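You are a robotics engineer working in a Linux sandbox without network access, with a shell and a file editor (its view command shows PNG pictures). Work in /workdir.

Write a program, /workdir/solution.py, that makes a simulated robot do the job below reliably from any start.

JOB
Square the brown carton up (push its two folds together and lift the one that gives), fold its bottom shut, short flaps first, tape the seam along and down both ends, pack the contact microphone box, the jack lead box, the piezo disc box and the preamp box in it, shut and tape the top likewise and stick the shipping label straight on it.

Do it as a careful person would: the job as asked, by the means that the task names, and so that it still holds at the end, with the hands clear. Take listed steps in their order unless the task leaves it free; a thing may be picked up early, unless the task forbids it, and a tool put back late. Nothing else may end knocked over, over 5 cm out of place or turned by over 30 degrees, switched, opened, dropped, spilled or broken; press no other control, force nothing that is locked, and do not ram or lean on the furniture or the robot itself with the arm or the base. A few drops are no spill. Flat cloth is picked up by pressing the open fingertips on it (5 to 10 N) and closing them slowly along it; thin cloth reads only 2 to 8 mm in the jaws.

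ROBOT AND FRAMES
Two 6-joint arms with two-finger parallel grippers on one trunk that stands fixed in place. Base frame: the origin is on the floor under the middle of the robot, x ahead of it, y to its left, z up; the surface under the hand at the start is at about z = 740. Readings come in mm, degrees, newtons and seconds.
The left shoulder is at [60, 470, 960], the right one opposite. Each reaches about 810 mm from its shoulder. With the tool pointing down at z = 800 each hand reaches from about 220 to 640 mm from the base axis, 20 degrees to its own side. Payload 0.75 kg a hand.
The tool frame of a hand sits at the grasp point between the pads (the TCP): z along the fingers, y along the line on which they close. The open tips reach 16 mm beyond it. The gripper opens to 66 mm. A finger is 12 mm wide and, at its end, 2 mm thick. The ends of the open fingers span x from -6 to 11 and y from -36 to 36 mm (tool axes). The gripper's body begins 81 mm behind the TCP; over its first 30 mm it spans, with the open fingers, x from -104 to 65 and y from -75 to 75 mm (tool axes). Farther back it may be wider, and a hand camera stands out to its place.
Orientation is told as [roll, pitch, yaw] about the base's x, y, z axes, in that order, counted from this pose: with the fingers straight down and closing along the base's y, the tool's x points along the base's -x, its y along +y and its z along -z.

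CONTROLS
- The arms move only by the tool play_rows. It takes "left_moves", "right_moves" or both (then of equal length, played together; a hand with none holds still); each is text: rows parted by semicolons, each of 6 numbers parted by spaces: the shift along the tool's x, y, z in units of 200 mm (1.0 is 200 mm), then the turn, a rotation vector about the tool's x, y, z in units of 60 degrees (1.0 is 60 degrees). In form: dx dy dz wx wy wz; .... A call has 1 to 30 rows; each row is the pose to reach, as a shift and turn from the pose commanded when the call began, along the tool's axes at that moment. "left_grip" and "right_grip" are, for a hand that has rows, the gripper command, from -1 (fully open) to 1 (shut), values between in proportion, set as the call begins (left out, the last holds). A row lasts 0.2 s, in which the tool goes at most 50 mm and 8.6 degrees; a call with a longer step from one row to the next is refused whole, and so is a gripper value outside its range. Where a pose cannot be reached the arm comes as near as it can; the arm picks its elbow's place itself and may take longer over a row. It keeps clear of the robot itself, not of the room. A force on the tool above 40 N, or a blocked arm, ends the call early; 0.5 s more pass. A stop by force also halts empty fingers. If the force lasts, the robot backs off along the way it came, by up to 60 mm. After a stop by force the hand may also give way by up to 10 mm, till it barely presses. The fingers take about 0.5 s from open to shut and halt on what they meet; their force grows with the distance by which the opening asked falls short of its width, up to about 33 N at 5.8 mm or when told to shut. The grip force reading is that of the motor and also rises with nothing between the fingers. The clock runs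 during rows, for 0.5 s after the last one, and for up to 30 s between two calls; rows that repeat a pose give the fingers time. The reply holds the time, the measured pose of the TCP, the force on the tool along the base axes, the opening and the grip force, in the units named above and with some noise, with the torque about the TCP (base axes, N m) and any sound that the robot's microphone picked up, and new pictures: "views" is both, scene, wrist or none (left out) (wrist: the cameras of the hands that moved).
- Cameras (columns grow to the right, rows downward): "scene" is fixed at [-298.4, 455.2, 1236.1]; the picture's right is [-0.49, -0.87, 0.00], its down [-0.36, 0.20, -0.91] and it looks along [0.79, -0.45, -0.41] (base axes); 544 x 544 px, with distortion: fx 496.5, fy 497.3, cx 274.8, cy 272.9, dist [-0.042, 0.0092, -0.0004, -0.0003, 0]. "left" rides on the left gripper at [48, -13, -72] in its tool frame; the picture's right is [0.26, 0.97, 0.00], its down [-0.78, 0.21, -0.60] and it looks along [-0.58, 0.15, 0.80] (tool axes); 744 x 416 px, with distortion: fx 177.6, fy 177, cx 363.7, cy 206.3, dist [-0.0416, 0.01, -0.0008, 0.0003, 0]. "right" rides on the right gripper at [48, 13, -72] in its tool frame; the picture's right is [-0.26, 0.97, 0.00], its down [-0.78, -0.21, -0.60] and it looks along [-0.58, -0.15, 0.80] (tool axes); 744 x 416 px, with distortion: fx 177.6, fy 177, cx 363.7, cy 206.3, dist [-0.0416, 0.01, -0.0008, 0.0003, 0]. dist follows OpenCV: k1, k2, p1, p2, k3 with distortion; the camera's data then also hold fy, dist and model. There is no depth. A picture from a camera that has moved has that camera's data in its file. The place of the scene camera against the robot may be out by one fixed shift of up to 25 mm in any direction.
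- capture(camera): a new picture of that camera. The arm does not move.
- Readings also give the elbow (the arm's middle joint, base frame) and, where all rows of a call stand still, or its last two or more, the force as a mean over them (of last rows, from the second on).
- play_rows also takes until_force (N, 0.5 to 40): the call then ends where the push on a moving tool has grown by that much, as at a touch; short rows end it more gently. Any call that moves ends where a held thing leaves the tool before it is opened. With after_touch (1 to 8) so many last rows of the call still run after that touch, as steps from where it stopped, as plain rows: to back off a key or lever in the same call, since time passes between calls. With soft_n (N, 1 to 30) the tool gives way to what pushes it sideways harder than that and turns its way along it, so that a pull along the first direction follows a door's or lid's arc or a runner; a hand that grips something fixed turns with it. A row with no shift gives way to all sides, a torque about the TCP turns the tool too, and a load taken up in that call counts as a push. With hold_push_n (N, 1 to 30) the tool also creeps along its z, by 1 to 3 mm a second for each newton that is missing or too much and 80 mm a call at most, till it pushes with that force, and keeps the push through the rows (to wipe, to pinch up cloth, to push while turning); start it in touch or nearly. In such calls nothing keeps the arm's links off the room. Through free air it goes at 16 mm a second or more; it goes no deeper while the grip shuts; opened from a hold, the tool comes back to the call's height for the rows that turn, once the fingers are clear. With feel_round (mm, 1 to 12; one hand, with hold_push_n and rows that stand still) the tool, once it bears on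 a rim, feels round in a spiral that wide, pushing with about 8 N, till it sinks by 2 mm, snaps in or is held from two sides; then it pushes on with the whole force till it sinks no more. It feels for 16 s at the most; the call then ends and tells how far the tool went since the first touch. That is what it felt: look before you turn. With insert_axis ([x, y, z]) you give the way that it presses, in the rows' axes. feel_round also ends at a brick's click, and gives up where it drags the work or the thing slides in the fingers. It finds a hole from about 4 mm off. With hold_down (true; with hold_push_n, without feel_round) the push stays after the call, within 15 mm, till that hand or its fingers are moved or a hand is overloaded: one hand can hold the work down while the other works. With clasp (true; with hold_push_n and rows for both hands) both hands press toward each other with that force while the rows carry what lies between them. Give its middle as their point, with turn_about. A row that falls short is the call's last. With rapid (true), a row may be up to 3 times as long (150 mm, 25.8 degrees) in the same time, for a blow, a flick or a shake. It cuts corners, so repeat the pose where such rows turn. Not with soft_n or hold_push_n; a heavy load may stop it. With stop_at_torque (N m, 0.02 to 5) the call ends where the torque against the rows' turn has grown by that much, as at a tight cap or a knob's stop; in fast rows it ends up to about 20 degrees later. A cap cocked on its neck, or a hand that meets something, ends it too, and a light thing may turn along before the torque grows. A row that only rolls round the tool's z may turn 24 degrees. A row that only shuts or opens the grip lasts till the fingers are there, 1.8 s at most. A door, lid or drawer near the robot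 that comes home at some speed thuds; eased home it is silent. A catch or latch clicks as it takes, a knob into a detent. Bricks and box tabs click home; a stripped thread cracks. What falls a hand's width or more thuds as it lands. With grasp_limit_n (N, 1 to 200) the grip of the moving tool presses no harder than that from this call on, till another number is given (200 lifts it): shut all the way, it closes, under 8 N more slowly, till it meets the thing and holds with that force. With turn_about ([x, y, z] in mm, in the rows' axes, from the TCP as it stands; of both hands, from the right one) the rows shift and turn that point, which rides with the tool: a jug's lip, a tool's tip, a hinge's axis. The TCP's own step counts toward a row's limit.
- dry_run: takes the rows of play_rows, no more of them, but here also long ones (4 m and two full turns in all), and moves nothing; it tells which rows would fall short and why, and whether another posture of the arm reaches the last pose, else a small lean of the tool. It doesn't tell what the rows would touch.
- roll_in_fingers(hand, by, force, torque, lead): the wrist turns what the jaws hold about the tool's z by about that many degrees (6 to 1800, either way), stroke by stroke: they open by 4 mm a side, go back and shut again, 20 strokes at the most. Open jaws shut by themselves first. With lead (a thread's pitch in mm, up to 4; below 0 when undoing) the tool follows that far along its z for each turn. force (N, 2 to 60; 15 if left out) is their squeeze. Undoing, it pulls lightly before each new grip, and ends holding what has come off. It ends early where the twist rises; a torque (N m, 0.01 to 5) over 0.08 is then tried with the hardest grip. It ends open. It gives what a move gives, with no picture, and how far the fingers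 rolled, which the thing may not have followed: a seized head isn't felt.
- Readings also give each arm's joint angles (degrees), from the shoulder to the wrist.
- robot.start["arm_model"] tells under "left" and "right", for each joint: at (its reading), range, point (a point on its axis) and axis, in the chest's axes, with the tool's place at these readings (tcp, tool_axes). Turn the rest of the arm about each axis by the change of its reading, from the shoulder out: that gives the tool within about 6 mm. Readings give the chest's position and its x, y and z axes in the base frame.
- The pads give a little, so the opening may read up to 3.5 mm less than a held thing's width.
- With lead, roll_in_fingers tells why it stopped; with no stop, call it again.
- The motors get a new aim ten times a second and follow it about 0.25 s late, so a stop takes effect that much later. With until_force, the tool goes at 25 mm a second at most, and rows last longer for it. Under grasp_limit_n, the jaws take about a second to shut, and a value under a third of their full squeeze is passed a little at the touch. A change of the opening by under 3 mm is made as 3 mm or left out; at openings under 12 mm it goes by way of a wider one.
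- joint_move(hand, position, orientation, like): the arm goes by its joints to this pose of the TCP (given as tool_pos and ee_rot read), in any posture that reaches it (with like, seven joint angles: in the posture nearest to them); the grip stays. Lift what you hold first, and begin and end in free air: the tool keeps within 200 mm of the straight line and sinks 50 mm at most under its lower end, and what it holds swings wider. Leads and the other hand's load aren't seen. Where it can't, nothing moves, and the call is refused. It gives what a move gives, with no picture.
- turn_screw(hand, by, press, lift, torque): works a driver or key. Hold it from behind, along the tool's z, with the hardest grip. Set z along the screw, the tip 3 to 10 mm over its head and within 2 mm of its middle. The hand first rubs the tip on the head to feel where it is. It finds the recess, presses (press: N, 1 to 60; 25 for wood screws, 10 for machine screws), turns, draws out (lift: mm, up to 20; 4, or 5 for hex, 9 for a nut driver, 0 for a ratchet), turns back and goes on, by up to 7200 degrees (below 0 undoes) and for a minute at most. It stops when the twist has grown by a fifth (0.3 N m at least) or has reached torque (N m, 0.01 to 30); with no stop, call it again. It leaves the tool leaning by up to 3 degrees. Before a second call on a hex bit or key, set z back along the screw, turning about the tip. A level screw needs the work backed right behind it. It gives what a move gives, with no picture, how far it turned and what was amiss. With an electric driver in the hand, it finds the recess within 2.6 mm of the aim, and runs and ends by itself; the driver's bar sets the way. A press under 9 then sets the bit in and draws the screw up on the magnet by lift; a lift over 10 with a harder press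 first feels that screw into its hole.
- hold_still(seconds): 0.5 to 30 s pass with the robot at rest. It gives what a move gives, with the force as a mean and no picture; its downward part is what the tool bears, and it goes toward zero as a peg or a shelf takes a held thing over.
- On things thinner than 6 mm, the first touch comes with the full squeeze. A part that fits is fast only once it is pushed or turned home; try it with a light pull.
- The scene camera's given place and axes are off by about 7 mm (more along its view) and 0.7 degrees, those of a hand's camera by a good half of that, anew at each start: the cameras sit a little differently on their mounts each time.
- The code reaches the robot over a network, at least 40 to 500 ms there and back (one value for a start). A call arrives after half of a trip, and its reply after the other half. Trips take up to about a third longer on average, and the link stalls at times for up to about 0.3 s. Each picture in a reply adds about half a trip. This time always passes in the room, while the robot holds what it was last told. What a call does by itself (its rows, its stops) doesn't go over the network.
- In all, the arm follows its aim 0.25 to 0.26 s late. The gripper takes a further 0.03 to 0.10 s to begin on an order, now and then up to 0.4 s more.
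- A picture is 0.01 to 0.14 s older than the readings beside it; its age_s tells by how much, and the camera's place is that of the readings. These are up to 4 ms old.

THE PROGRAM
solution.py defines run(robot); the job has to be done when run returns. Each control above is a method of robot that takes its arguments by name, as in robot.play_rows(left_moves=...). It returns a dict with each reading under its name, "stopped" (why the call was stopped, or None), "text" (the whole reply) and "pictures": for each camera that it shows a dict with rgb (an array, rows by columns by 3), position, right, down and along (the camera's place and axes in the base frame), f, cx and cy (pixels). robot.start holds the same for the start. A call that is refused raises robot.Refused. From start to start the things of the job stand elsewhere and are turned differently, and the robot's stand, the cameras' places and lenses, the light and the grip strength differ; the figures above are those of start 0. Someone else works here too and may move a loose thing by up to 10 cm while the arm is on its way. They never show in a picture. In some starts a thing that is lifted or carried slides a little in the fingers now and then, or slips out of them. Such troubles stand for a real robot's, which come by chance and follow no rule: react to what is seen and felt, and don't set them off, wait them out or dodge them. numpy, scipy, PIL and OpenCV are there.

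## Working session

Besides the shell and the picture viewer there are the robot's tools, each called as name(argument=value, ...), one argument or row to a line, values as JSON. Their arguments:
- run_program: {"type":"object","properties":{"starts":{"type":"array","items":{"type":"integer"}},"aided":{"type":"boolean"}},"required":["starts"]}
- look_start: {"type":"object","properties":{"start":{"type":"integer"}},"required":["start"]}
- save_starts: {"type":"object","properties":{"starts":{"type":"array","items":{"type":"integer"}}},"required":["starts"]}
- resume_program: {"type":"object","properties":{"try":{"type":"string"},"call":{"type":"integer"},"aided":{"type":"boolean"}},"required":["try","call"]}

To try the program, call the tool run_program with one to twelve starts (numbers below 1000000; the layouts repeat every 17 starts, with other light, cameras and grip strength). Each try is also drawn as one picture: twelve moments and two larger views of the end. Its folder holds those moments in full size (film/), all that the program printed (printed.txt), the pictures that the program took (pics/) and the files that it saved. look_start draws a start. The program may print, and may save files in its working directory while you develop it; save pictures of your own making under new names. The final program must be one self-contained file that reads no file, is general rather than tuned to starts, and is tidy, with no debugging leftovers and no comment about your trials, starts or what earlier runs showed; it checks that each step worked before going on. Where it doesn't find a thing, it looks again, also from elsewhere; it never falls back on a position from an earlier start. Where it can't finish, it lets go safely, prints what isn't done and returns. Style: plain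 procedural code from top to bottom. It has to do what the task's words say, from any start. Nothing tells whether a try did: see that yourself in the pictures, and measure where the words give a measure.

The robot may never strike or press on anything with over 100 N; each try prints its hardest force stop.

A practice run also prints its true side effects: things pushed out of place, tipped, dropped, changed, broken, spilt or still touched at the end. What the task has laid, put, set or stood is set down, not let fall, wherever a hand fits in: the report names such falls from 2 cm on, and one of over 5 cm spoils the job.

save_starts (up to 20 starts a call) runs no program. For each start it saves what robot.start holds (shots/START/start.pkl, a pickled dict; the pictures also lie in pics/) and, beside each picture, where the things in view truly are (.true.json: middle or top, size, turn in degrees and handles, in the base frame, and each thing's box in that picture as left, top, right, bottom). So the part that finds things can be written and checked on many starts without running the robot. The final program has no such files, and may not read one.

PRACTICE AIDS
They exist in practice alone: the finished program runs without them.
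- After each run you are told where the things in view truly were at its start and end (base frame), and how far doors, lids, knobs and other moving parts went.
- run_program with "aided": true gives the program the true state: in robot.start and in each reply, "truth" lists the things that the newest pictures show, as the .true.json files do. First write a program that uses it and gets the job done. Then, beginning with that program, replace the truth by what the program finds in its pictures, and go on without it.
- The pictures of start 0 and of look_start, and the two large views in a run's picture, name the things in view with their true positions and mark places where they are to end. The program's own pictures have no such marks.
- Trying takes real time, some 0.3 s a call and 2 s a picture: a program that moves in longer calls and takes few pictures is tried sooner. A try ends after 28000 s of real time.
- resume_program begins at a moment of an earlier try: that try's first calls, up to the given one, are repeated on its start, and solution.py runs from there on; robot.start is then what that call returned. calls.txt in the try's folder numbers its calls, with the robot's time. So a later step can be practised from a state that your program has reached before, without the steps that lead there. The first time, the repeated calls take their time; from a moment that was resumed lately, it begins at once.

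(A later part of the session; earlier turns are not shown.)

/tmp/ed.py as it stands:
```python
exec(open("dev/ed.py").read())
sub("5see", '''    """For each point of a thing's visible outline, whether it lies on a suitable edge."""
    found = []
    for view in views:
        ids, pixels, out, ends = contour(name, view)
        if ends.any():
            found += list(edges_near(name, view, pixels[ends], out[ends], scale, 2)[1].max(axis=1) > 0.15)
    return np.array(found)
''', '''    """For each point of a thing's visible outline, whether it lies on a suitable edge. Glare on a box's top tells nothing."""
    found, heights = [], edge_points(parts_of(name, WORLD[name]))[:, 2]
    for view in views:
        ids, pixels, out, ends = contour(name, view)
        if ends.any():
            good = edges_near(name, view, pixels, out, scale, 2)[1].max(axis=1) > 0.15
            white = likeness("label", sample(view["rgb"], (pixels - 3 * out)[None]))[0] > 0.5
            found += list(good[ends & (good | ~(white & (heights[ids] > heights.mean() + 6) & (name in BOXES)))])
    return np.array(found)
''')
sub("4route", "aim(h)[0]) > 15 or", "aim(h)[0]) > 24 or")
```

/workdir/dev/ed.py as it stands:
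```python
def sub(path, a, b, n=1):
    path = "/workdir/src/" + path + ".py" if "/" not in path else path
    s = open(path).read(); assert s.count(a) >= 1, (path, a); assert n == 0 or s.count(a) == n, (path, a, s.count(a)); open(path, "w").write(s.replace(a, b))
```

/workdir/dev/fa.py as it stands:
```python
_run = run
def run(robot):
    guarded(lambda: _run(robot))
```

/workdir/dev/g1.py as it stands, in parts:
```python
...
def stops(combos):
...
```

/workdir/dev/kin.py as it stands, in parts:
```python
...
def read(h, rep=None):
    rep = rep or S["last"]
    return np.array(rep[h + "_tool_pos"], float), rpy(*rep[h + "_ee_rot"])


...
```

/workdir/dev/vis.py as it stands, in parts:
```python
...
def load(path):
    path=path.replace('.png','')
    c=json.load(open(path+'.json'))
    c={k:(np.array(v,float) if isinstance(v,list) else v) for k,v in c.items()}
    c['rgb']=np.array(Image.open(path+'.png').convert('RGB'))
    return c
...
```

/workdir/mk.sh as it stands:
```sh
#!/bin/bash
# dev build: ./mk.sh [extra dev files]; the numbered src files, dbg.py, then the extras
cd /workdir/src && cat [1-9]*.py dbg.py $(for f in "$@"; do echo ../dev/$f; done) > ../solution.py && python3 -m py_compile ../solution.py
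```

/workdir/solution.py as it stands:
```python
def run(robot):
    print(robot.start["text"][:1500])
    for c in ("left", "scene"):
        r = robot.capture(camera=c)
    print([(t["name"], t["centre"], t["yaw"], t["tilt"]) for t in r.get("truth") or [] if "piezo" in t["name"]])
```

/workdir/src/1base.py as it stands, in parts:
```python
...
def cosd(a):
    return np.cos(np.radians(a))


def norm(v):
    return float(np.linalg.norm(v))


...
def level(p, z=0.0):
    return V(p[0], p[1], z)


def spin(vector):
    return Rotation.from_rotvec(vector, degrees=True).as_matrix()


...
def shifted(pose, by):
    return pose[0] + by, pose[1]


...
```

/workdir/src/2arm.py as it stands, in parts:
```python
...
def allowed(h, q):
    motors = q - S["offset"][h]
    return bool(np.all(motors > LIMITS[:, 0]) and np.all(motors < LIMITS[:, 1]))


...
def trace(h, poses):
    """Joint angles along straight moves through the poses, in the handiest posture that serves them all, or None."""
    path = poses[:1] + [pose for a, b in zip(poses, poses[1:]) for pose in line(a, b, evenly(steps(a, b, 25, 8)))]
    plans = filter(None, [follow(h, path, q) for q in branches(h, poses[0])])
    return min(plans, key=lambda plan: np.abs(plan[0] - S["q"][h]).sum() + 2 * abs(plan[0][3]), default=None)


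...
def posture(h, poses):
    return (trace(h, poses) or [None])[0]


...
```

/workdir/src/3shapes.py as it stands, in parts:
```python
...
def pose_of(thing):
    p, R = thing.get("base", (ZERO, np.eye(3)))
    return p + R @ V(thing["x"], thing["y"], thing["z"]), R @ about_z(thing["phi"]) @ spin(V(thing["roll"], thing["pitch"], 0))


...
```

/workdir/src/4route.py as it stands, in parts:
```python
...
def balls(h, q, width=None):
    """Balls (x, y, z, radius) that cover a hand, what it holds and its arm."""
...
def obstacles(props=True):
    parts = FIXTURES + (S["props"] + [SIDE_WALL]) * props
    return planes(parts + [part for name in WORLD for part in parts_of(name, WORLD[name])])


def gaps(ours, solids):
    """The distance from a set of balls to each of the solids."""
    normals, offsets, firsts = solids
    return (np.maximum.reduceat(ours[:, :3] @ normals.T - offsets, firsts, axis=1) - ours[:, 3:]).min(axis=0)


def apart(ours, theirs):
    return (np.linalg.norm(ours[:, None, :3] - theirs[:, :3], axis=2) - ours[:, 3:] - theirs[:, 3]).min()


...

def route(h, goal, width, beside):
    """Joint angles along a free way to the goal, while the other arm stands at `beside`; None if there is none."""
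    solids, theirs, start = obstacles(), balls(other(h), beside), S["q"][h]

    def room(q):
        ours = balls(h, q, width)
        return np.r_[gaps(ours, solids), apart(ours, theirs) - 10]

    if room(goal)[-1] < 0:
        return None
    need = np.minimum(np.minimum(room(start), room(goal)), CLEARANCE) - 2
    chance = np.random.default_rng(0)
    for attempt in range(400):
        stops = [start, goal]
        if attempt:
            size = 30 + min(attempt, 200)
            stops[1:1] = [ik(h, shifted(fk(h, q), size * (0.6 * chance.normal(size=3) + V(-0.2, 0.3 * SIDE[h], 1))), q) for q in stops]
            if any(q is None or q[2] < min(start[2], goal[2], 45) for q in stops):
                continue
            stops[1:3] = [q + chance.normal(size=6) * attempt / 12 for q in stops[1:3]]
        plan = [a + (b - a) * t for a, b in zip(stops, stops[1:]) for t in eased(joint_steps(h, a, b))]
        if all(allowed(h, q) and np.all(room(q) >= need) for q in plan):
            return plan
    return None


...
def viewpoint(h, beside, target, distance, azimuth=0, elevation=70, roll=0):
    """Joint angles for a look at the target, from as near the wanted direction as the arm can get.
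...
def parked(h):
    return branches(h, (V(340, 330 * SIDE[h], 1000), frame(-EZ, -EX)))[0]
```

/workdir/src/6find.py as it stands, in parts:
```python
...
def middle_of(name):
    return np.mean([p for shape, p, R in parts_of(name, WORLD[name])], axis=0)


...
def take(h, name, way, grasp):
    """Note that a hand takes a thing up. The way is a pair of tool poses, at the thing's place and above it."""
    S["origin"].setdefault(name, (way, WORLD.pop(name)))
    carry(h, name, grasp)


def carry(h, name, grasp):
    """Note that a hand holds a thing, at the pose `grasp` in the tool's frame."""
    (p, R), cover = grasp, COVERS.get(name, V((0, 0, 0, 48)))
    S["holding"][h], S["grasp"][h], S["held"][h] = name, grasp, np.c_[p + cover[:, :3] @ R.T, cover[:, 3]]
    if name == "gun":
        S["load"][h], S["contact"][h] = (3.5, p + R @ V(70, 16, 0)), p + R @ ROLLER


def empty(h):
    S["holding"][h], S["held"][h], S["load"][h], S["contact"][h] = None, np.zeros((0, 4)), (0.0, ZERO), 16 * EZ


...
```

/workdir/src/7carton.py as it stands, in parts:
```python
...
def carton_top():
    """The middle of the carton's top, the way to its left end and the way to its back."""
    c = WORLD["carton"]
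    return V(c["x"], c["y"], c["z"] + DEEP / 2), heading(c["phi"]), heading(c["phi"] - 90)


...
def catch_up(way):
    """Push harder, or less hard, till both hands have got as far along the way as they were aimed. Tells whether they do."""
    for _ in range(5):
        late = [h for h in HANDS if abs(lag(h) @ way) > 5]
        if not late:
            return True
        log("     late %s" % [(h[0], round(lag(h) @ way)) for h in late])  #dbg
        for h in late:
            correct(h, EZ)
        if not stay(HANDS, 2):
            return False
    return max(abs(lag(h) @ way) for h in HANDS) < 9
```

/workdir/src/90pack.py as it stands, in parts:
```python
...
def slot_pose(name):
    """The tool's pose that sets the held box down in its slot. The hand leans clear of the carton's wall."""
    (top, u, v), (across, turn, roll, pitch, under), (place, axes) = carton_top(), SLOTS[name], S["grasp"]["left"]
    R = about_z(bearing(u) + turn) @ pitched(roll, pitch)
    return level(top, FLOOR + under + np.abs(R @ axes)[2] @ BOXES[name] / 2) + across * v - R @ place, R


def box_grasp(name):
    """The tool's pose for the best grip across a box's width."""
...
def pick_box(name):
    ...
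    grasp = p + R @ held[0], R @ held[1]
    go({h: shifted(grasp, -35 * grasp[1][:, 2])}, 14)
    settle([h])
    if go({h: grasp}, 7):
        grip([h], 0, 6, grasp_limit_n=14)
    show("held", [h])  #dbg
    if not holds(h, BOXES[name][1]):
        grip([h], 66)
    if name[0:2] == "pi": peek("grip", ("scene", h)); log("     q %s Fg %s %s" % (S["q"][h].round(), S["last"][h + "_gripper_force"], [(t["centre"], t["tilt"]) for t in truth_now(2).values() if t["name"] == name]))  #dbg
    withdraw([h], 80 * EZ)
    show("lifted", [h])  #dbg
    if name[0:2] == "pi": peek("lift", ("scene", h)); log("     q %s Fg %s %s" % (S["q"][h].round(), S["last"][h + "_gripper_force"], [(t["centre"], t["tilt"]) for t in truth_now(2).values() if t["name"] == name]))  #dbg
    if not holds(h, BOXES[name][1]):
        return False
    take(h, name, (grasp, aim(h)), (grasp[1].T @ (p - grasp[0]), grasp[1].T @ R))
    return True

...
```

View /workdir/v/m.png

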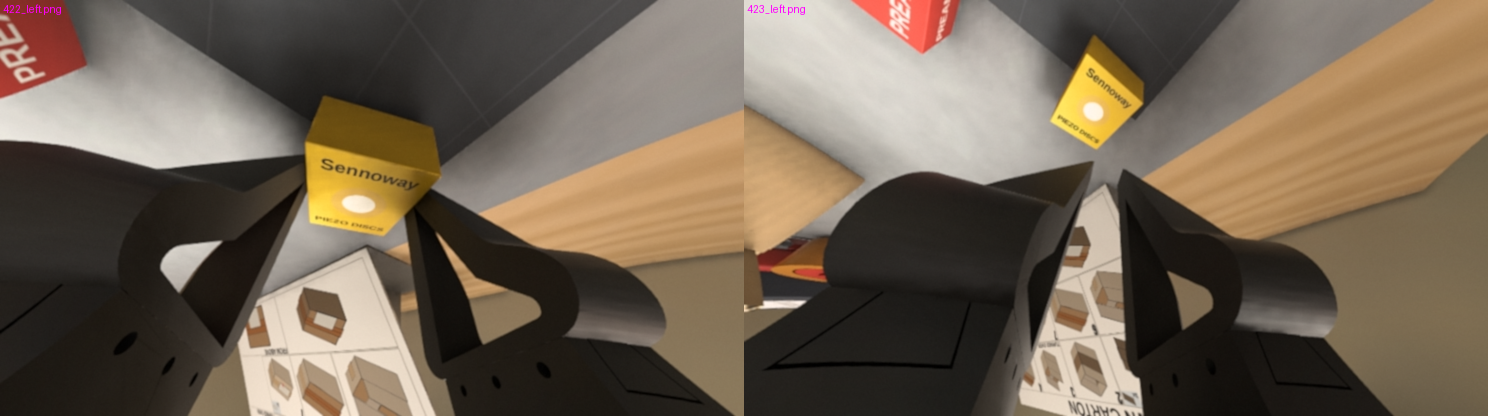

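```bash
cd /workdir && ./mk.sh fa.py && cp solution.py /tmp/sol_dev.py && cat > dev/rt.py <<'E'
import sys, pickle, time
import numpy as np
exec(open("/tmp/sol_dev.py").read())
log = print
state, world = pickle.load(open("/workdir/runs/119_start305/state_piezo.pkl", "rb"))
S.update(state); WORLD.update(world)
print("offset", S["offset"]["left"].round(1), "q", S["q"]["left"].round(1), S["q"]["right"].round(1))
S["last"] = {"left_grip_width": 46.7, "right_grip_width": 30.5}
h, name = "left", "piezo disc box"
for m in ([21.5, 50.9, 48.4, 1.6, 65.1, -61.5], [20.9, 54.2, 41.3, 3.6, 72.0, -33.5]):
    S["q"][h] = V(*m) + S["offset"][h]
    put, (top, u, v) = slot_pose(name), carton_top()
    above = level(top, 910) + 25 * u + SLOTS[name][0] / 3 * v, put[1]
    goal = posture(h, [above, put])
    solids, theirs = obstacles(), balls("right", S["q"]["right"])
    room = lambda q: np.r_[gaps(balls(h, q, 46.7), solids), apart(balls(h, q, 46.7), theirs) - 10]
    print("start", S["q"][h].round(), "goal", goal.round(), allowed(h, S["q"][h]))
    print(" room start", np.minimum(room(S["q"][h]), 99).round().astype(int).tolist())
    print(" room goal ", np.minimum(room(goal), 99).round().astype(int).tolist())
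    t = time.time(); r = route(h, goal, 46.7, S["q"]["right"]); print(" route", r and len(r), "%.1f s" % (time.time() - t))
E
python3 dev/rt.py
```

```text
offset [ 0.4  0.2 -0.2 -1.5 -1.  -1.3] q [ 22.   53.1  45.9   0.1  66.  -24.3] [ 49.2 -15.2 116.5   7.9  46.6  -9.1]
start [ 22.  51.  48.   0.  64. -63.] goal [ 63.  46.  49. -15.  81. 116.] True
 room start [63, 99, 29, 99, 71, 99, 99, 99, 99, 99, 99, 99, 99, 99, 99, 99, 99, 99, 99, 50, 99, 99, 99, 99, 99, 99]
 room goal  [99, 99, 17, 99, 99, 99, 99, 13, 34, 99, 34, 22, 99, 45, 55, 99, 80, 73, 99, 99, 99, 99, 99, 72, 71, 72]
 route 48 0.0 s
start [ 21.  54.  41.   2.  71. -35.] goal [ 63.  46.  49. -15.  81. 116.] True
 room start [65, 99, 36, 99, 71, 99, 99, 99, 99, 99, 99, 99, 99, 99, 99, 99, 99, 99, 99, 51, 99, 99, 99, 99, 99, 99]
 room goal  [99, 99, 17, 99, 99, 99, 99, 13, 34, 99, 34, 22, 99, 45, 55, 99, 80, 73, 99, 99, 99, 99, 99, 72, 71, 72]
 route 43 0.0 s
```

```bash
cd /workdir && cat > dev/rt2.py <<'E'
import sys, pickle, time, copy
import numpy as np
exec(open("/tmp/sol_dev.py").read())
log = print
state, world = pickle.load(open("/workdir/runs/119_start305/state_piezo.pkl", "rb"))
rng = np.random.default_rng(1)
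h, name = "left", "piezo disc box"
fails = 0
for trial in range(int(sys.argv[1])):
    S.clear(); WORLD.clear(); S.update(copy.deepcopy(state)); WORLD.update(copy.deepcopy(world))
    S["last"] = {"left_grip_width": 46.7, "right_grip_width": 30.5}
    c = WORLD["carton"]
    for k, s in dict(x=4, y=4, phi=2, theta=2, upper0=3, upper1=3, upper2=3, upper3=3).items(): c[k] += rng.normal() * s
    S["q"][h] = V(21.5, 50.9, 48.4, 1.6, 65.1, -61.5) + S["offset"][h] + rng.normal(size=6) * V(.3, .3, .3, 1, 1, 1)
    p, R = S["grasp"][h]
    carry(h, name, (p + rng.normal(size=3), R @ spin(rng.normal(size=3) * 3)))
    put, (top, u, v) = slot_pose(name), carton_top()
    above = level(top, 910) + 25 * u + SLOTS[name][0] / 3 * v, put[1]
    goal = posture(h, [above, put])
    if goal is None: print("no posture"); continue
    solids, theirs = obstacles(), balls("right", S["q"]["right"])
    room = lambda q: np.r_[gaps(balls(h, q, 46.7), solids), apart(balls(h, q, 46.7), theirs) - 10]
    t = time.time(); r = route(h, goal, 46.7, S["q"]["right"]); t = time.time() - t
    if r is None or t > 0.3:
        fails += r is None
        line_ = np.min([room(S["q"][h] + (goal - S["q"][h]) * s) for s in np.linspace(0, 1, 40)], axis=0) - np.minimum(np.minimum(room(S["q"][h]), room(goal)), 18) + 2
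        print(trial, r and len(r), "%.1f s" % t, "goal", goal.round(), "straight line short by", {i: round(x) for i, x in enumerate(line_) if x < 0}, "goal room", room(goal).min().round(), room(goal).argmin())
print("fails", fails)
E
python3 dev/rt2.py 120
```

```text
8 93 0.4 s goal [ 62.  46.  48. -15.  81. 114.] straight line short by {7: -15, 8: -66} goal room 14.0 7
14 None 0.4 s goal [ 62.  47.  47. -15.  82. 115.] straight line short by {7: -15, 8: -64} goal room 14.0 7
22 None 0.4 s goal [ 63.  47.  47. -15.  83. 118.] straight line short by {7: -17, 8: -64} goal room 13.0 7
60 None 0.4 s goal [ 63.  46.  47. -15.  82. 116.] straight line short by {7: -14, 8: -64} goal room 13.0 7
65 None 0.4 s goal [ 63.  47.  47. -15.  82. 117.] straight line short by {7: -15, 8: -64} goal room 12.0 7
69 None 0.4 s goal [ 62.  46.  47. -15.  81. 114.] straight line short by {7: -15, 8: -62} goal room 15.0 7
78 None 0.4 s goal [ 62.  47.  47. -15.  81. 112.] straight line short by {7: -13, 8: -63} goal room 12.0 7
83 None 0.5 s goal [ 62.  46.  48. -15.  81. 114.] straight line short by {7: -14, 8: -63} goal room 13.0 7
85 None 0.5 s goal [ 63.  47.  47. -15.  81. 113.] straight line short by {7: -14, 8: -64} goal room 15.0 7
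90 None 0.4 s goal [ 63.  47.  47. -15.  83. 118.] straight line short by {7: -16, 8: -63} goal room 13.0 7
94 None 0.4 s goal [ 62.  47.  47. -15.  82. 116.] straight line short by {7: -14, 8: -65} goal room 11.0 7
109 None 0.5 s goal [ 63.  46.  48. -15.  82. 118.] straight line short by {7: -14, 8: -63} goal room 12.0 7
113 None 0.4 s goal [ 63.  47.  47. -15.  82. 116.] straight line short by {7: -15, 8: -63} goal room 15.0 7
fails 12
```

```bash
cd /workdir && cp /tmp/sol_dev.py /tmp/sol_old.py && python3 - <<'E'
exec(open("dev/ed.py").read())
sub("4route", '''def route(h, goal, width, beside):''', '''def detour(h, q, shift):
    """Joint angles for the tool shifted. An arm that would be stretched there is raised as far at its shoulder instead."""
    moved = ik(h, shifted(fk(h, q), shift), q)
    if moved is not None and moved[2] >= min(q[2], 45):
        return moved
    return q + norm(shift) / 10 * V(0, -1, 0, 0, cosd(q[3]), 0)


def route(h, goal, width, beside):''')
sub("4route", '''            stops[1:1] = [ik(h, shifted(fk(h, q), size * (0.6 * chance.normal(size=3) + V(-0.2, 0.3 * SIDE[h], 1))), q) for q in stops]
            if any(q is None or q[2] < min(start[2], goal[2], 45) for q in stops):
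                continue
            stops[1:3] = [q + chance.normal(size=6) * attempt / 12 for q in stops[1:3]]
''', '''            stops[1:1] = [detour(h, q, size * (0.6 * chance.normal(size=3) + V(-0.2, 0.3 * SIDE[h], 1)))
                          + chance.normal(size=6) * attempt / 12 for q in stops]
''')
E
sed -n '/^def detour/,/^def schedule/p' src/4route.py; ./mk.sh fa.py && cp solution.py /tmp/sol_dev.py && python3 dev/rt2.py 120
cat > dev/rt3.py <<'E'
"""Offline: routes of the packing step over random box places."""
import sys, pickle, time, copy
import numpy as np
exec(open(sys.argv[1]).read())
log = lambda s: None
state, world = pickle.load(open("/workdir/runs/119_start305/state_piezo.pkl", "rb"))
rng = np.random.default_rng(int(sys.argv[3]))
h = "left"; out = []; bad = []
for trial in range(int(sys.argv[2])):
    S.clear(); WORLD.clear(); S.update(copy.deepcopy(state)); WORLD.update(copy.deepcopy(world))
    S["last"] = {"left_grip_width": 66, "right_grip_width": 30.5}
    c = WORLD["carton"]
    for k, s in dict(x=4, y=4, phi=2, theta=2, upper0=3, upper1=3, upper2=3, upper3=3).items(): c[k] += rng.normal() * s
    name = list(BOXES)[trial % 4]; empty(h); WORLD.pop("preamp box")
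    WORLD[name] = dict(x=rng.uniform(280, 650), y=rng.uniform(170, 460), z=746 + BOXES[name][2] / 2, phi=rng.uniform(-180, 180), roll=0, pitch=0)
    S["q"][h] = parked(h); where_ = (round(WORLD[name]["x"]), round(WORLD[name]["y"]), round(WORLD[name]["phi"]))
    def leg(tag, goal, width):
        if goal is None: bad.append((tag, "no posture", name[:4], where_)); return False
        r = route(h, goal, width, S["q"]["right"])
        if r is None: bad.append((tag, "no route", name[:4], where_)); return False
        tilt = max(np.degrees(np.arccos(-fk(h, q)[1][2, 2])) for q in r)
        out.append((tag, len(r), tilt, min(q[2] for q in r))); S["q"][h] = goal; return True
    q = viewpoint(h, S["q"]["right"], middle_of(name), *OTHER_VIEWS[0])
    if not leg("view", parked(h) if q is None else q, 66): continue
    try: grasp = box_grasp(name)
    except Failed: bad.append(("grasp", name[:4], where_)); continue
    path = [shifted(grasp, -70 * grasp[1][:, 2]), grasp, shifted(grasp, 80 * EZ)]
    if not leg("pick", posture(h, path), 66): continue
    S["q"][h] = trace(h, path)[-1]; p, R = pose_of(WORLD[name]); S["origin"].pop(name, None)
    take(h, name, (grasp, path[-1]), (grasp[1].T @ (p - grasp[0]), grasp[1].T @ R))
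    put, (top, u, v) = slot_pose(name), carton_top()
    above = level(top, 910) + 25 * u + SLOTS[name][0] / 3 * v, put[1]
    leg("carry", posture(h, [above, put]), BOXES[name][1])
for tag in ("view", "pick", "carry"):
    a = np.array([o[1:] for o in out if o[0] == tag]); print(tag, len(a), "rows 50/95/max", np.percentile(a[:, 0], (50, 95, 100)).round(), "tilt", np.percentile(a[:, 1], (50, 95, 100)).round(), "elbow min", a[:, 2].min().round())
print(len(bad), bad[:14])
E
(python3 dev/rt3.py /tmp/sol_old.py 500 1 > /tmp/o1.txt &  python3 dev/rt3.py /tmp/sol_dev.py 500 1 > /tmp/o2.txt; wait); echo OLD; cat /tmp/o1.txt; echo NEW; cat /tmp/o2.txt
```

```text
def detour(h, q, shift):
    """Joint angles for the tool shifted. An arm that would be stretched there is raised as far at its shoulder instead."""
    moved = ik(h, shifted(fk(h, q), shift), q)
    if moved is not None and moved[2] >= min(q[2], 45):
        return moved
    return q + norm(shift) / 10 * V(0, -1, 0, 0, cosd(q[3]), 0)


def route(h, goal, width, beside):
    """Joint angles along a free way to the goal, while the other arm stands at `beside`; None if there is none."""
    solids, theirs, start = obstacles(), balls(other(h), beside), S["q"][h]

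    def room(q):
        ours = balls(h, q, width)
        return np.r_[gaps(ours, solids), apart(ours, theirs) - 10]

    if room(goal)[-1] < 0:
        return None
    need = np.minimum(np.minimum(room(start), room(goal)), CLEARANCE) - 2
    chance = np.random.default_rng(0)
    for attempt in range(400):
        stops = [start, goal]
        if attempt:
            size = 30 + min(attempt, 200)
            stops[1:1] = [detour(h, q, size * (0.6 * chance.normal(size=3) + V(-0.2, 0.3 * SIDE[h], 1)))
                          + chance.normal(size=6) * attempt / 12 for q in stops]
        plan = [a + (b - a) * t for a, b in zip(stops, stops[1:]) for t in eased(joint_steps(h, a, b))]
        if all(allowed(h, q) and np.all(room(q) >= need) for q in plan):
            return plan
    return None


def schedule(goals, widths):
6 61 0.5 s goal [ 62.  47.  46. -15.  81. 110.] straight line short by {7: -14, 8: -66} goal room 13.0 7
8 55 0.4 s goal [ 62.  46.  48. -15.  81. 114.] straight line short by {7: -15, 8: -66} goal room 14.0 7
14 56 0.5 s goal [ 62.  47.  47. -15.  82. 115.] straight line short by {7: -15, 8: -64} goal room 14.0 7
29 62 0.4 s goal [ 63.  47.  46. -15.  83. 117.] straight line short by {7: -14, 8: -63} goal room 14.0 7
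54 83 1.9 s goal [ 63.  47.  47. -15.  82. 114.] straight line short by {7: -14, 8: -63} goal room 13.0 7
60 76 1.6 s goal [ 63.  46.  47. -15.  82. 116.] straight line short by {7: -14, 8: -64} goal room 13.0 7
65 76 1.6 s goal [ 63.  47.  47. -15.  82. 117.] straight line short by {7: -15, 8: -64} goal room 12.0 7
67 65 0.8 s goal [ 62.  46.  48. -15.  81. 114.] straight line short by {7: -14, 8: -63} goal room 12.0 7
69 81 1.4 s goal [ 62.  46.  47. -15.  81. 114.] straight line short by {7: -15, 8: -62} goal room 15.0 7
78 75 1.5 s goal [ 62.  47.  47. -15.  81. 112.] straight line short by {7: -13, 8: -63} goal room 12.0 7
90 83 1.9 s goal [ 63.  47.  47. -15.  83. 118.] straight line short by {7: -16, 8: -63} goal room 13.0 7
94 76 1.6 s goal [ 62.  47.  47. -15.  82. 116.] straight line short by {7: -14, 8: -65} goal room 11.0 7
97 67 0.8 s goal [ 63.  46.  48. -15.  82. 116.] straight line short by {7: -15, 8: -64} goal room 11.0 7
109 56 0.4 s goal [ 63.  46.  48. -15.  82. 118.] straight line short by {7: -14, 8: -63} goal room 12.0 7
111 58 0.3 s goal [ 62.  46.  48. -15.  82. 116.] straight line short by {7: -14, 8: -65} goal room 13.0 7
fails 0
OLD
view 500 rows 50/95/max [ 9. 12. 13.] tilt [ 8.  8. 13.] elbow min 39.0
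pick 500 rows 50/95/max [11. 20. 28.] tilt [15. 19. 27.] elbow min 41.0
carry 498 rows 50/95/max [40. 62. 96.] tilt [24. 31. 71.] elbow min 34.0
2 [('carry', 'no route', 'piez', (388, 233, 11)), ('carry', 'no route', 'piez', (316, 200, -157))]
NEW
view 500 rows 50/95/max [ 9. 12. 13.] tilt [ 8.  8. 13.] elbow min 39.0
pick 500 rows 50/95/max [11. 20. 28.] tilt [15. 19. 27.] elbow min 39.0
carry 500 rows 50/95/max [ 38.  60. 131.] tilt [22. 29. 83.] elbow min 34.0
0 []
```

```bash
cd /workdir && python3 - <<'E'
exec(open("dev/ed.py").read())
sub("4route", '''    for attempt in range(400):
        stops = [start, goal]
        if attempt:
            size = 30 + min(attempt, 200)
            stops[1:1] = [detour(h, q, size * (0.6 * chance.normal(size=3) + V(-0.2, 0.3 * SIDE[h], 1)))
                          + chance.normal(size=6) * attempt / 12 for q in stops]
        plan''', '''    home = V(-0.2, 0.3 * SIDE[h], 1)

    def ways():
        """The straight way, then ways that rise higher and higher, then random ones."""
        yield [start, goal]
        for size in (30, 60, 90, 120):
            yield [start, detour(h, start, size * home), detour(h, goal, size * home), goal]
        for wild in range(1, 400):
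            yield [start, *(detour(h, q, (30 + min(wild, 200)) * (home + 0.6 * chance.normal(size=3)))
                            + chance.normal(size=6) * wild / 12 for q in (start, goal)), goal]

    for stops in ways():
        plan''')
sub("4route", '''    chance = np.random.default_rng(0)
    home = V(-0.2, 0.3 * SIDE[h], 1)
''', '''    chance, home = np.random.default_rng(0), V(-0.2, 0.3 * SIDE[h], 1)
''')
E
sed -n '/^def route/,/^def schedule/p' src/4route.py; ./mk.sh fa.py && cp solution.py /tmp/sol_dev.py && python3 dev/rt2.py 120
(python3 dev/rt3.py /tmp/sol_dev.py 500 2 > /tmp/o1.txt &  python3 dev/rt3.py /tmp/sol_dev.py 500 1 > /tmp/o2.txt; wait); cat /tmp/o1.txt /tmp/o2.txt
```

```text
def route(h, goal, width, beside):
    """Joint angles along a free way to the goal, while the other arm stands at `beside`; None if there is none."""
    solids, theirs, start = obstacles(), balls(other(h), beside), S["q"][h]

    def room(q):
        ours = balls(h, q, width)
        return np.r_[gaps(ours, solids), apart(ours, theirs) - 10]

    if room(goal)[-1] < 0:
        return None
    need = np.minimum(np.minimum(room(start), room(goal)), CLEARANCE) - 2
    chance, home = np.random.default_rng(0), V(-0.2, 0.3 * SIDE[h], 1)

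    def ways():
        """The straight way, then ways that rise higher and higher, then random ones."""
        yield [start, goal]
        for size in (30, 60, 90, 120):
            yield [start, detour(h, start, size * home), detour(h, goal, size * home), goal]
        for wild in range(1, 400):
            yield [start, *(detour(h, q, (30 + min(wild, 200)) * (home + 0.6 * chance.normal(size=3)))
                            + chance.normal(size=6) * wild / 12 for q in (start, goal)), goal]

    for stops in ways():
        plan = [a + (b - a) * t for a, b in zip(stops, stops[1:]) for t in eased(joint_steps(h, a, b))]
        if all(allowed(h, q) and np.all(room(q) >= need) for q in plan):
            return plan
    return None


def schedule(goals, widths):
8 55 0.4 s goal [ 62.  46.  48. -15.  81. 114.] straight line short by {7: -15, 8: -66} goal room 14.0 7
14 56 0.5 s goal [ 62.  47.  47. -15.  82. 115.] straight line short by {7: -15, 8: -64} goal room 14.0 7
37 54 0.3 s goal [ 63.  46.  48. -15.  81. 115.] straight line short by {7: -14, 8: -65} goal room 13.0 7
38 54 0.3 s goal [ 63.  46.  48. -15.  82. 116.] straight line short by {7: -14, 8: -63} goal room 14.0 7
54 83 2.0 s goal [ 63.  47.  47. -15.  82. 114.] straight line short by {7: -14, 8: -63} goal room 13.0 7
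60 76 1.6 s goal [ 63.  46.  47. -15.  82. 116.] straight line short by {7: -14, 8: -64} goal room 13.0 7
65 76 1.6 s goal [ 63.  47.  47. -15.  82. 117.] straight line short by {7: -15, 8: -64} goal room 12.0 7
67 65 0.8 s goal [ 62.  46.  48. -15.  81. 114.] straight line short by {7: -14, 8: -63} goal room 12.0 7
69 81 1.4 s goal [ 62.  46.  47. -15.  81. 114.] straight line short by {7: -15, 8: -62} goal room 15.0 7
78 75 1.6 s goal [ 62.  47.  47. -15.  81. 112.] straight line short by {7: -13, 8: -63} goal room 12.0 7
90 83 1.9 s goal [ 63.  47.  47. -15.  83. 118.] straight line short by {7: -16, 8: -63} goal room 13.0 7
94 76 1.5 s goal [ 62.  47.  47. -15.  82. 116.] straight line short by {7: -14, 8: -65} goal room 11.0 7
97 67 0.8 s goal [ 63.  46.  48. -15.  82. 116.] straight line short by {7: -15, 8: -64} goal room 11.0 7
109 56 0.5 s goal [ 63.  46.  48. -15.  82. 118.] straight line short by {7: -14, 8: -63} goal room 12.0 7
111 58 0.4 s goal [ 62.  46.  48. -15.  82. 116.] straight line short by {7: -14, 8: -65} goal room 13.0 7
117 54 0.3 s goal [ 63.  46.  48. -15.  82. 115.] straight line short by {7: -15, 8: -65} goal room 14.0 7
fails 0
view 500 rows 50/95/max [ 8. 12. 13.] tilt [ 8.  8. 13.] elbow min 44.0
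pick 500 rows 50/95/max [11. 22. 46.] tilt [15. 19. 79.] elbow min 44.0
carry 498 rows 50/95/max [ 39.  58. 111.] tilt [ 22.  29. 130.] elbow min 27.0
2 [('carry', 'no route', 'piez', (646, 245, -132)), ('carry', 'no route', 'piez', (600, 188, 39))]
view 500 rows 50/95/max [ 9. 12. 13.] tilt [ 8.  8. 13.] elbow min 39.0
pick 500 rows 50/95/max [11. 20. 30.] tilt [15. 19. 27.] elbow min 39.0
carry 500 rows 50/95/max [ 39.  59. 131.] tilt [22. 27. 83.] elbow min 34.0
0 []
```

```bash
cd /workdir && cat > dev/rt4.py <<'E'
src = open("/workdir/dev/rt2.py").read().replace("    t = time.time(); r = route", '''    if trial not in (54, 60, 90): continue
    need = np.minimum(np.minimum(room(S["q"][h]), room(goal)), 18) - 2
    for size in (30, 60, 90, 120, 180):
        home = V(-0.2, 0.3, 1); stops = [S["q"][h], detour(h, S["q"][h], size * home), detour(h, goal, size * home), goal]
        for k, (a, b) in enumerate(zip(stops, stops[1:])):
            qs = [a + (b - a) * s for s in np.linspace(0, 1, 30)]
            short = np.min([room(q) for q in qs], axis=0) - need
            if short.min() < 0 or not all(allowed(h, q) for q in qs):
                i = short.argmin(); q = min(qs, key=lambda q: room(q)[i]); B = balls(h, q, 46.7)
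                j = np.argmin([gaps(B[n:n + 1], solids)[min(i, len(short) - 2)] for n in range(len(B))])
                print("  ", trial, size, "leg", k, {i: round(x) for i, x in enumerate(short) if x < 0}, "need", need[i].round(), "ball", j, B[j].round(), b.round())
    t = time.time(); r = route''')
exec(src)
E
python3 dev/rt4.py 91
```

```text
   54 30 leg 1 {2: -2, 8: -44} need 16.0 ball 24 [477.  56. 910.  48.] [ 63.  43.  48. -15.  84. 114.]
   54 30 leg 2 {2: -1} need 16.0 ball 33 [ 124.  344. 1102.   42.] [ 63.  47.  47. -15.  82. 114.]
   54 60 leg 0 {2: -1} need 16.0 ball 33 [ 192.  420. 1102.   42.] [ 21.  44.  51.  -0.  69. -64.]
   54 60 leg 1 {8: -23} need 16.0 ball 24 [471.  64. 940.  48.] [ 63.  40.  49. -15.  87. 113.]
   54 60 leg 2 {2: -1} need 16.0 ball 33 [ 124.  344. 1102.   42.] [ 63.  47.  47. -15.  82. 114.]
   54 90 leg 0 {2: -1} need 16.0 ball 33 [ 192.  420. 1102.   42.] [ 20.  41.  51.  -0.  72. -64.]
   54 90 leg 1 {8: -2} need 16.0 ball 24 [466.  72. 970.  48.] [ 63.  37.  48. -15.  91. 112.]
   54 90 leg 2 {2: -1} need 16.0 ball 33 [ 124.  344. 1102.   42.] [ 63.  47.  47. -15.  82. 114.]
   54 120 leg 0 {2: -1} need 16.0 ball 33 [ 192.  420. 1101.   42.] [ 19.  38.  49.   0.  76. -65.]
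   54 120 leg 2 {2: -1} need 16.0 ball 33 [ 124.  344. 1102.   42.] [ 63.  47.  47. -15.  82. 114.]
   54 180 leg 0 {2: -1} need 16.0 ball 33 [ 191.  418. 1102.   42.] [ 22.  32.  48.  -1.  83. -62.]
   54 180 leg 2 {2: -1} need 16.0 ball 33 [ 124.  345. 1102.   42.] [ 63.  47.  47. -15.  82. 114.]
54 83 1.9 s goal [ 63.  47.  47. -15.  82. 114.] straight line short by {7: -14, 8: -63} goal room 13.0 7
   60 30 leg 1 {2: -1, 8: -40} need 16.0 ball 24 [485.  64. 909.  48.] [ 63.  43.  49. -15.  84. 115.]
   60 30 leg 2 {2: -1} need 16.0 ball 33 [ 124.  344. 1102.   42.] [ 63.  46.  47. -15.  82. 116.]
   60 60 leg 0 {2: -1} need 16.0 ball 33 [ 191.  420. 1102.   42.] [ 21.  43.  50.   0.  70. -64.]
   60 60 leg 1 {8: -21, 11: -4} need 16.0 ball 24 [479.  72. 939.  48.] [ 63.  39.  49. -15.  87. 115.]
   60 60 leg 2 {2: -1, 11: -4} need 16.0 ball 24 [360.   5. 959.  48.] [ 63.  46.  47. -15.  82. 116.]
   60 90 leg 0 {2: -1} need 16.0 ball 33 [ 192.  420. 1102.   42.] [ 20.  41.  50.   0.  73. -65.]
   60 90 leg 2 {2: -1, 11: -5} need 16.0 ball 24 [359.   6. 968.  48.] [ 63.  46.  47. -15.  82. 116.]
   60 120 leg 0 {2: -1} need 16.0 ball 33 [ 192.  420. 1102.   42.] [ 19.  38.  49.   0.  77. -65.]
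   60 120 leg 2 {2: -1, 11: -4} need 16.0 ball 24 [360.   5. 971.  48.] [ 63.  46.  47. -15.  82. 116.]
   60 180 leg 0 {2: -1} need 16.0 ball 33 [ 191.  417. 1102.   42.] [ 22.  32.  48.  -0.  84. -63.]
   60 180 leg 2 {2: -1, 11: -4} need 16.0 ball 24 [362.   7. 969.  48.] [ 63.  46.  47. -15.  82. 116.]
60 76 1.6 s goal [ 63.  46.  47. -15.  82. 116.] straight line short by {7: -14, 8: -64} goal room 13.0 7
   90 30 leg 1 {2: -1, 8: -43} need 16.0 ball 24 [473.  60. 908.  48.] [ 63.  43.  48. -15.  85. 118.]
   90 30 leg 2 {2: -1} need 16.0 ball 33 [ 124.  344. 1102.   42.] [ 63.  47.  47. -15.  83. 118.]
   90 60 leg 0 {2: -1} need 16.0 ball 33 [ 192.  420. 1102.   42.] [ 20.  44.  51.   1.  71. -63.]
   90 60 leg 1 {8: -22} need 16.0 ball 24 [477.  76. 937.  48.] [ 63.  40.  49. -15.  88. 117.]
   90 60 leg 2 {2: -1} need 16.0 ball 33 [ 124.  344. 1102.   42.] [ 63.  47.  47. -15.  83. 118.]
   90 90 leg 0 {2: -1} need 16.0 ball 33 [ 192.  421. 1102.   42.] [ 20.  41.  50.   2.  74. -63.]
   90 90 leg 1 {8: -2} need 16.0 ball 24 [472.  85. 967.  48.] [ 63.  37.  48. -15.  92. 116.]
   90 90 leg 2 {2: -1, 11: -3} need 16.0 ball 24 [358.  12. 974.  48.] [ 63.  47.  47. -15.  83. 118.]
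   90 120 leg 0 {2: -1} need 16.0 ball 33 [ 193.  420. 1101.   42.] [ 19.  38.  49.   2.  78. -64.]
   90 120 leg 2 {2: -1, 11: -1} need 16.0 ball 33 [ 124.  344. 1102.   42.] [ 63.  47.  47. -15.  83. 118.]
   90 180 leg 0 {2: -1} need 16.0 ball 33 [ 191.  418. 1102.   42.] [ 22.  32.  48.   1.  85. -61.]
   90 180 leg 2 {2: -1, 11: -1} need 16.0 ball 24 [361.  13. 975.  48.] [ 63.  47.  47. -15.  83. 118.]
90 83 1.9 s goal [ 63.  47.  47. -15.  83. 118.] straight line short by {7: -16, 8: -63} goal room 13.0 7
fails 0
```

```bash
cd /workdir && python3 - <<'E'
exec(open("dev/ed.py").read())
sub("4route", '''    def room(q):
        ours = balls(h, q, width)
        return np.r_[gaps(ours, solids), apart(ours, theirs) - 10]
''', '''    def room(q):
        """The gaps to the solids and to the other arm. The last ball always rides close by the arm's own base."""
        ours = balls(h, q, width)
        return np.r_[gaps(ours[:-1], solids), apart(ours, theirs) - 10]
''')
sub("92run", '''        for _ in range(5):
            try:
                if pick_box''', '''        for _ in range(9):
            try:
                if pick_box''')
s = open("src/90pack.py").read()
s = "".join(l for l in s.splitlines(True) if 'name[0:2] == "pi"' not in l)
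open("src/90pack.py", "w").write(s)
E
./mk.sh fa.py && cp solution.py /tmp/sol_dev.py && python3 dev/rt2.py 200; nproc
(for k in 1 2 3 4; do python3 dev/rt3.py /tmp/sol_dev.py 500 $k > /tmp/o$k.txt & done; wait); cat /tmp/o[1-4].txt
```

```text
fails 0
2
view 500 rows 50/95/max [ 9. 12. 13.] tilt [ 8.  8. 13.] elbow min 39.0
pick 500 rows 50/95/max [11. 17. 26.] tilt [15. 19. 27.] elbow min 40.0
carry 500 rows 50/95/max [39. 57. 73.] tilt [22. 25. 31.] elbow min 33.0
0 []
view 500 rows 50/95/max [ 8. 12. 13.] tilt [ 8.  8. 13.] elbow min 44.0
pick 500 rows 50/95/max [11. 17. 46.] tilt [15. 19. 79.] elbow min 44.0
carry 500 rows 50/95/max [ 39.  56. 111.] tilt [ 22.  26. 130.] elbow min 27.0
0 []
view 500 rows 50/95/max [ 9. 12. 13.] tilt [ 8.  8. 13.] elbow min 39.0
pick 500 rows 50/95/max [11. 17. 52.] tilt [15. 19. 87.] elbow min 39.0
carry 500 rows 50/95/max [ 38.  57. 106.] tilt [22. 26. 95.] elbow min 36.0
0 []
view 500 rows 50/95/max [ 9. 12. 13.] tilt [ 8.  8. 13.] elbow min 40.0
pick 500 rows 50/95/max [11. 17. 24.] tilt [15. 19. 27.] elbow min 41.0
carry 500 rows 50/95/max [39. 56. 72.] tilt [22. 25. 34.] elbow min 37.0
0 []
```

```bash
cd /workdir && sed -i 's/        out.append((tag, len(r), tilt/        if tilt > 40: print("wide", tag, name[:4], where_, S["q"][h].round(), goal.round(), round(tilt))\n        out.append((tag, len(r), tilt/' dev/rt3.py && (for k in 2 3; do python3 dev/rt3.py /tmp/sol_dev.py 500 $k > /tmp/o$k.txt & done; wait); grep -h wide /tmp/o[23].txt
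```

```text
wide carry piez (425, 172, -178) [  31.   34.   81.   19.   72. -156.] [ 63.  45.  50. -15.  80. 113.] 60
wide pick cont (439, 182, 154) [34. 10. 93.  4. 70. -4.] [  30.   46.   62. -167.  -86.   -0.] 79
wide carry cont (439, 182, 154) [  31.   41.   68. -167.  -85.    1.] [ 64.  42.  57. -21.  74.  29.] 130
wide carry cont (411, 188, 107) [ 31.  18. 111.  28.  36. -62.] [ 64.  44.  54. -20.  73.  24.] 66
wide pick piez (419, 171, -14) [37.  9. 95.  4. 68. -4.] [  29.   51.   56. -163.  -94.   11.] 87
wide carry piez (419, 171, -14) [  32.   44.   66. -162.  -90.   12.] [ 62.  45.  50. -15.  80. 115.] 95
```

```bash
cd /workdir && python3 dev/final.py | sed -n '1,2p;$p' && diff solution_118.py solution.py; cp solution.py solution_123.py && md5sum solution.py
```

```text
undefined: []
unused: ['_', 'fit', 'run']
2068 lines, 89443 chars, longest 136
550a551,558
> def detour(h, q, shift):
>     """Joint angles for the tool shifted. An arm that would be stretched there is raised as far at its shoulder instead."""
>     moved = ik(h, shifted(fk(h, q), shift), q)
>     if moved is not None and moved[2] >= min(q[2], 45):
>         return moved
>     return q + norm(shift) / 10 * V(0, -1, 0, 0, cosd(q[3]), 0)
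> 
> 
555a564
>         """The gaps to the solids and to the other arm. The last ball always rides close by the arm's own base."""
557c566
<         return np.r_[gaps(ours, solids), apart(ours, theirs) - 10]
---
>         return np.r_[gaps(ours[:-1], solids), apart(ours, theirs) - 10]
562,570c571,582
<     chance = np.random.default_rng(0)
<     for attempt in range(400):
<         stops = [start, goal]
<         if attempt:
<             size = 30 + min(attempt, 200)
<             stops[1:1] = [ik(h, shifted(fk(h, q), size * (0.6 * chance.normal(size=3) + V(-0.2, 0.3 * SIDE[h], 1))), q) for q in stops]
<             if any(q is None or q[2] < min(start[2], goal[2], 45) for q in stops):
<                 continue
<             stops[1:3] = [q + chance.normal(size=6) * attempt / 12 for q in stops[1:3]]
---
>     chance, home = np.random.default_rng(0), V(-0.2, 0.3 * SIDE[h], 1)
> 
>     def ways():
>         """The straight way, then ways that rise higher and higher, then random ones."""
>         yield [start, goal]
>         for size in (30, 60, 90, 120):
>             yield [start, detour(h, start, size * home), detour(h, goal, size * home), goal]
>         for wild in range(1, 400):
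>             yield [start, *(detour(h, q, (30 + min(wild, 200)) * (home + 0.6 * chance.normal(size=3)))
>                             + chance.normal(size=6) * wild / 12 for q in (start, goal)), goal]
> 
>     for stops in ways():
1993c2005
<         for _ in range(5):
---
>         for _ in range(9):
63be4d3fb5c4b0f6020c67fd7a70e2e0  solution.py
```

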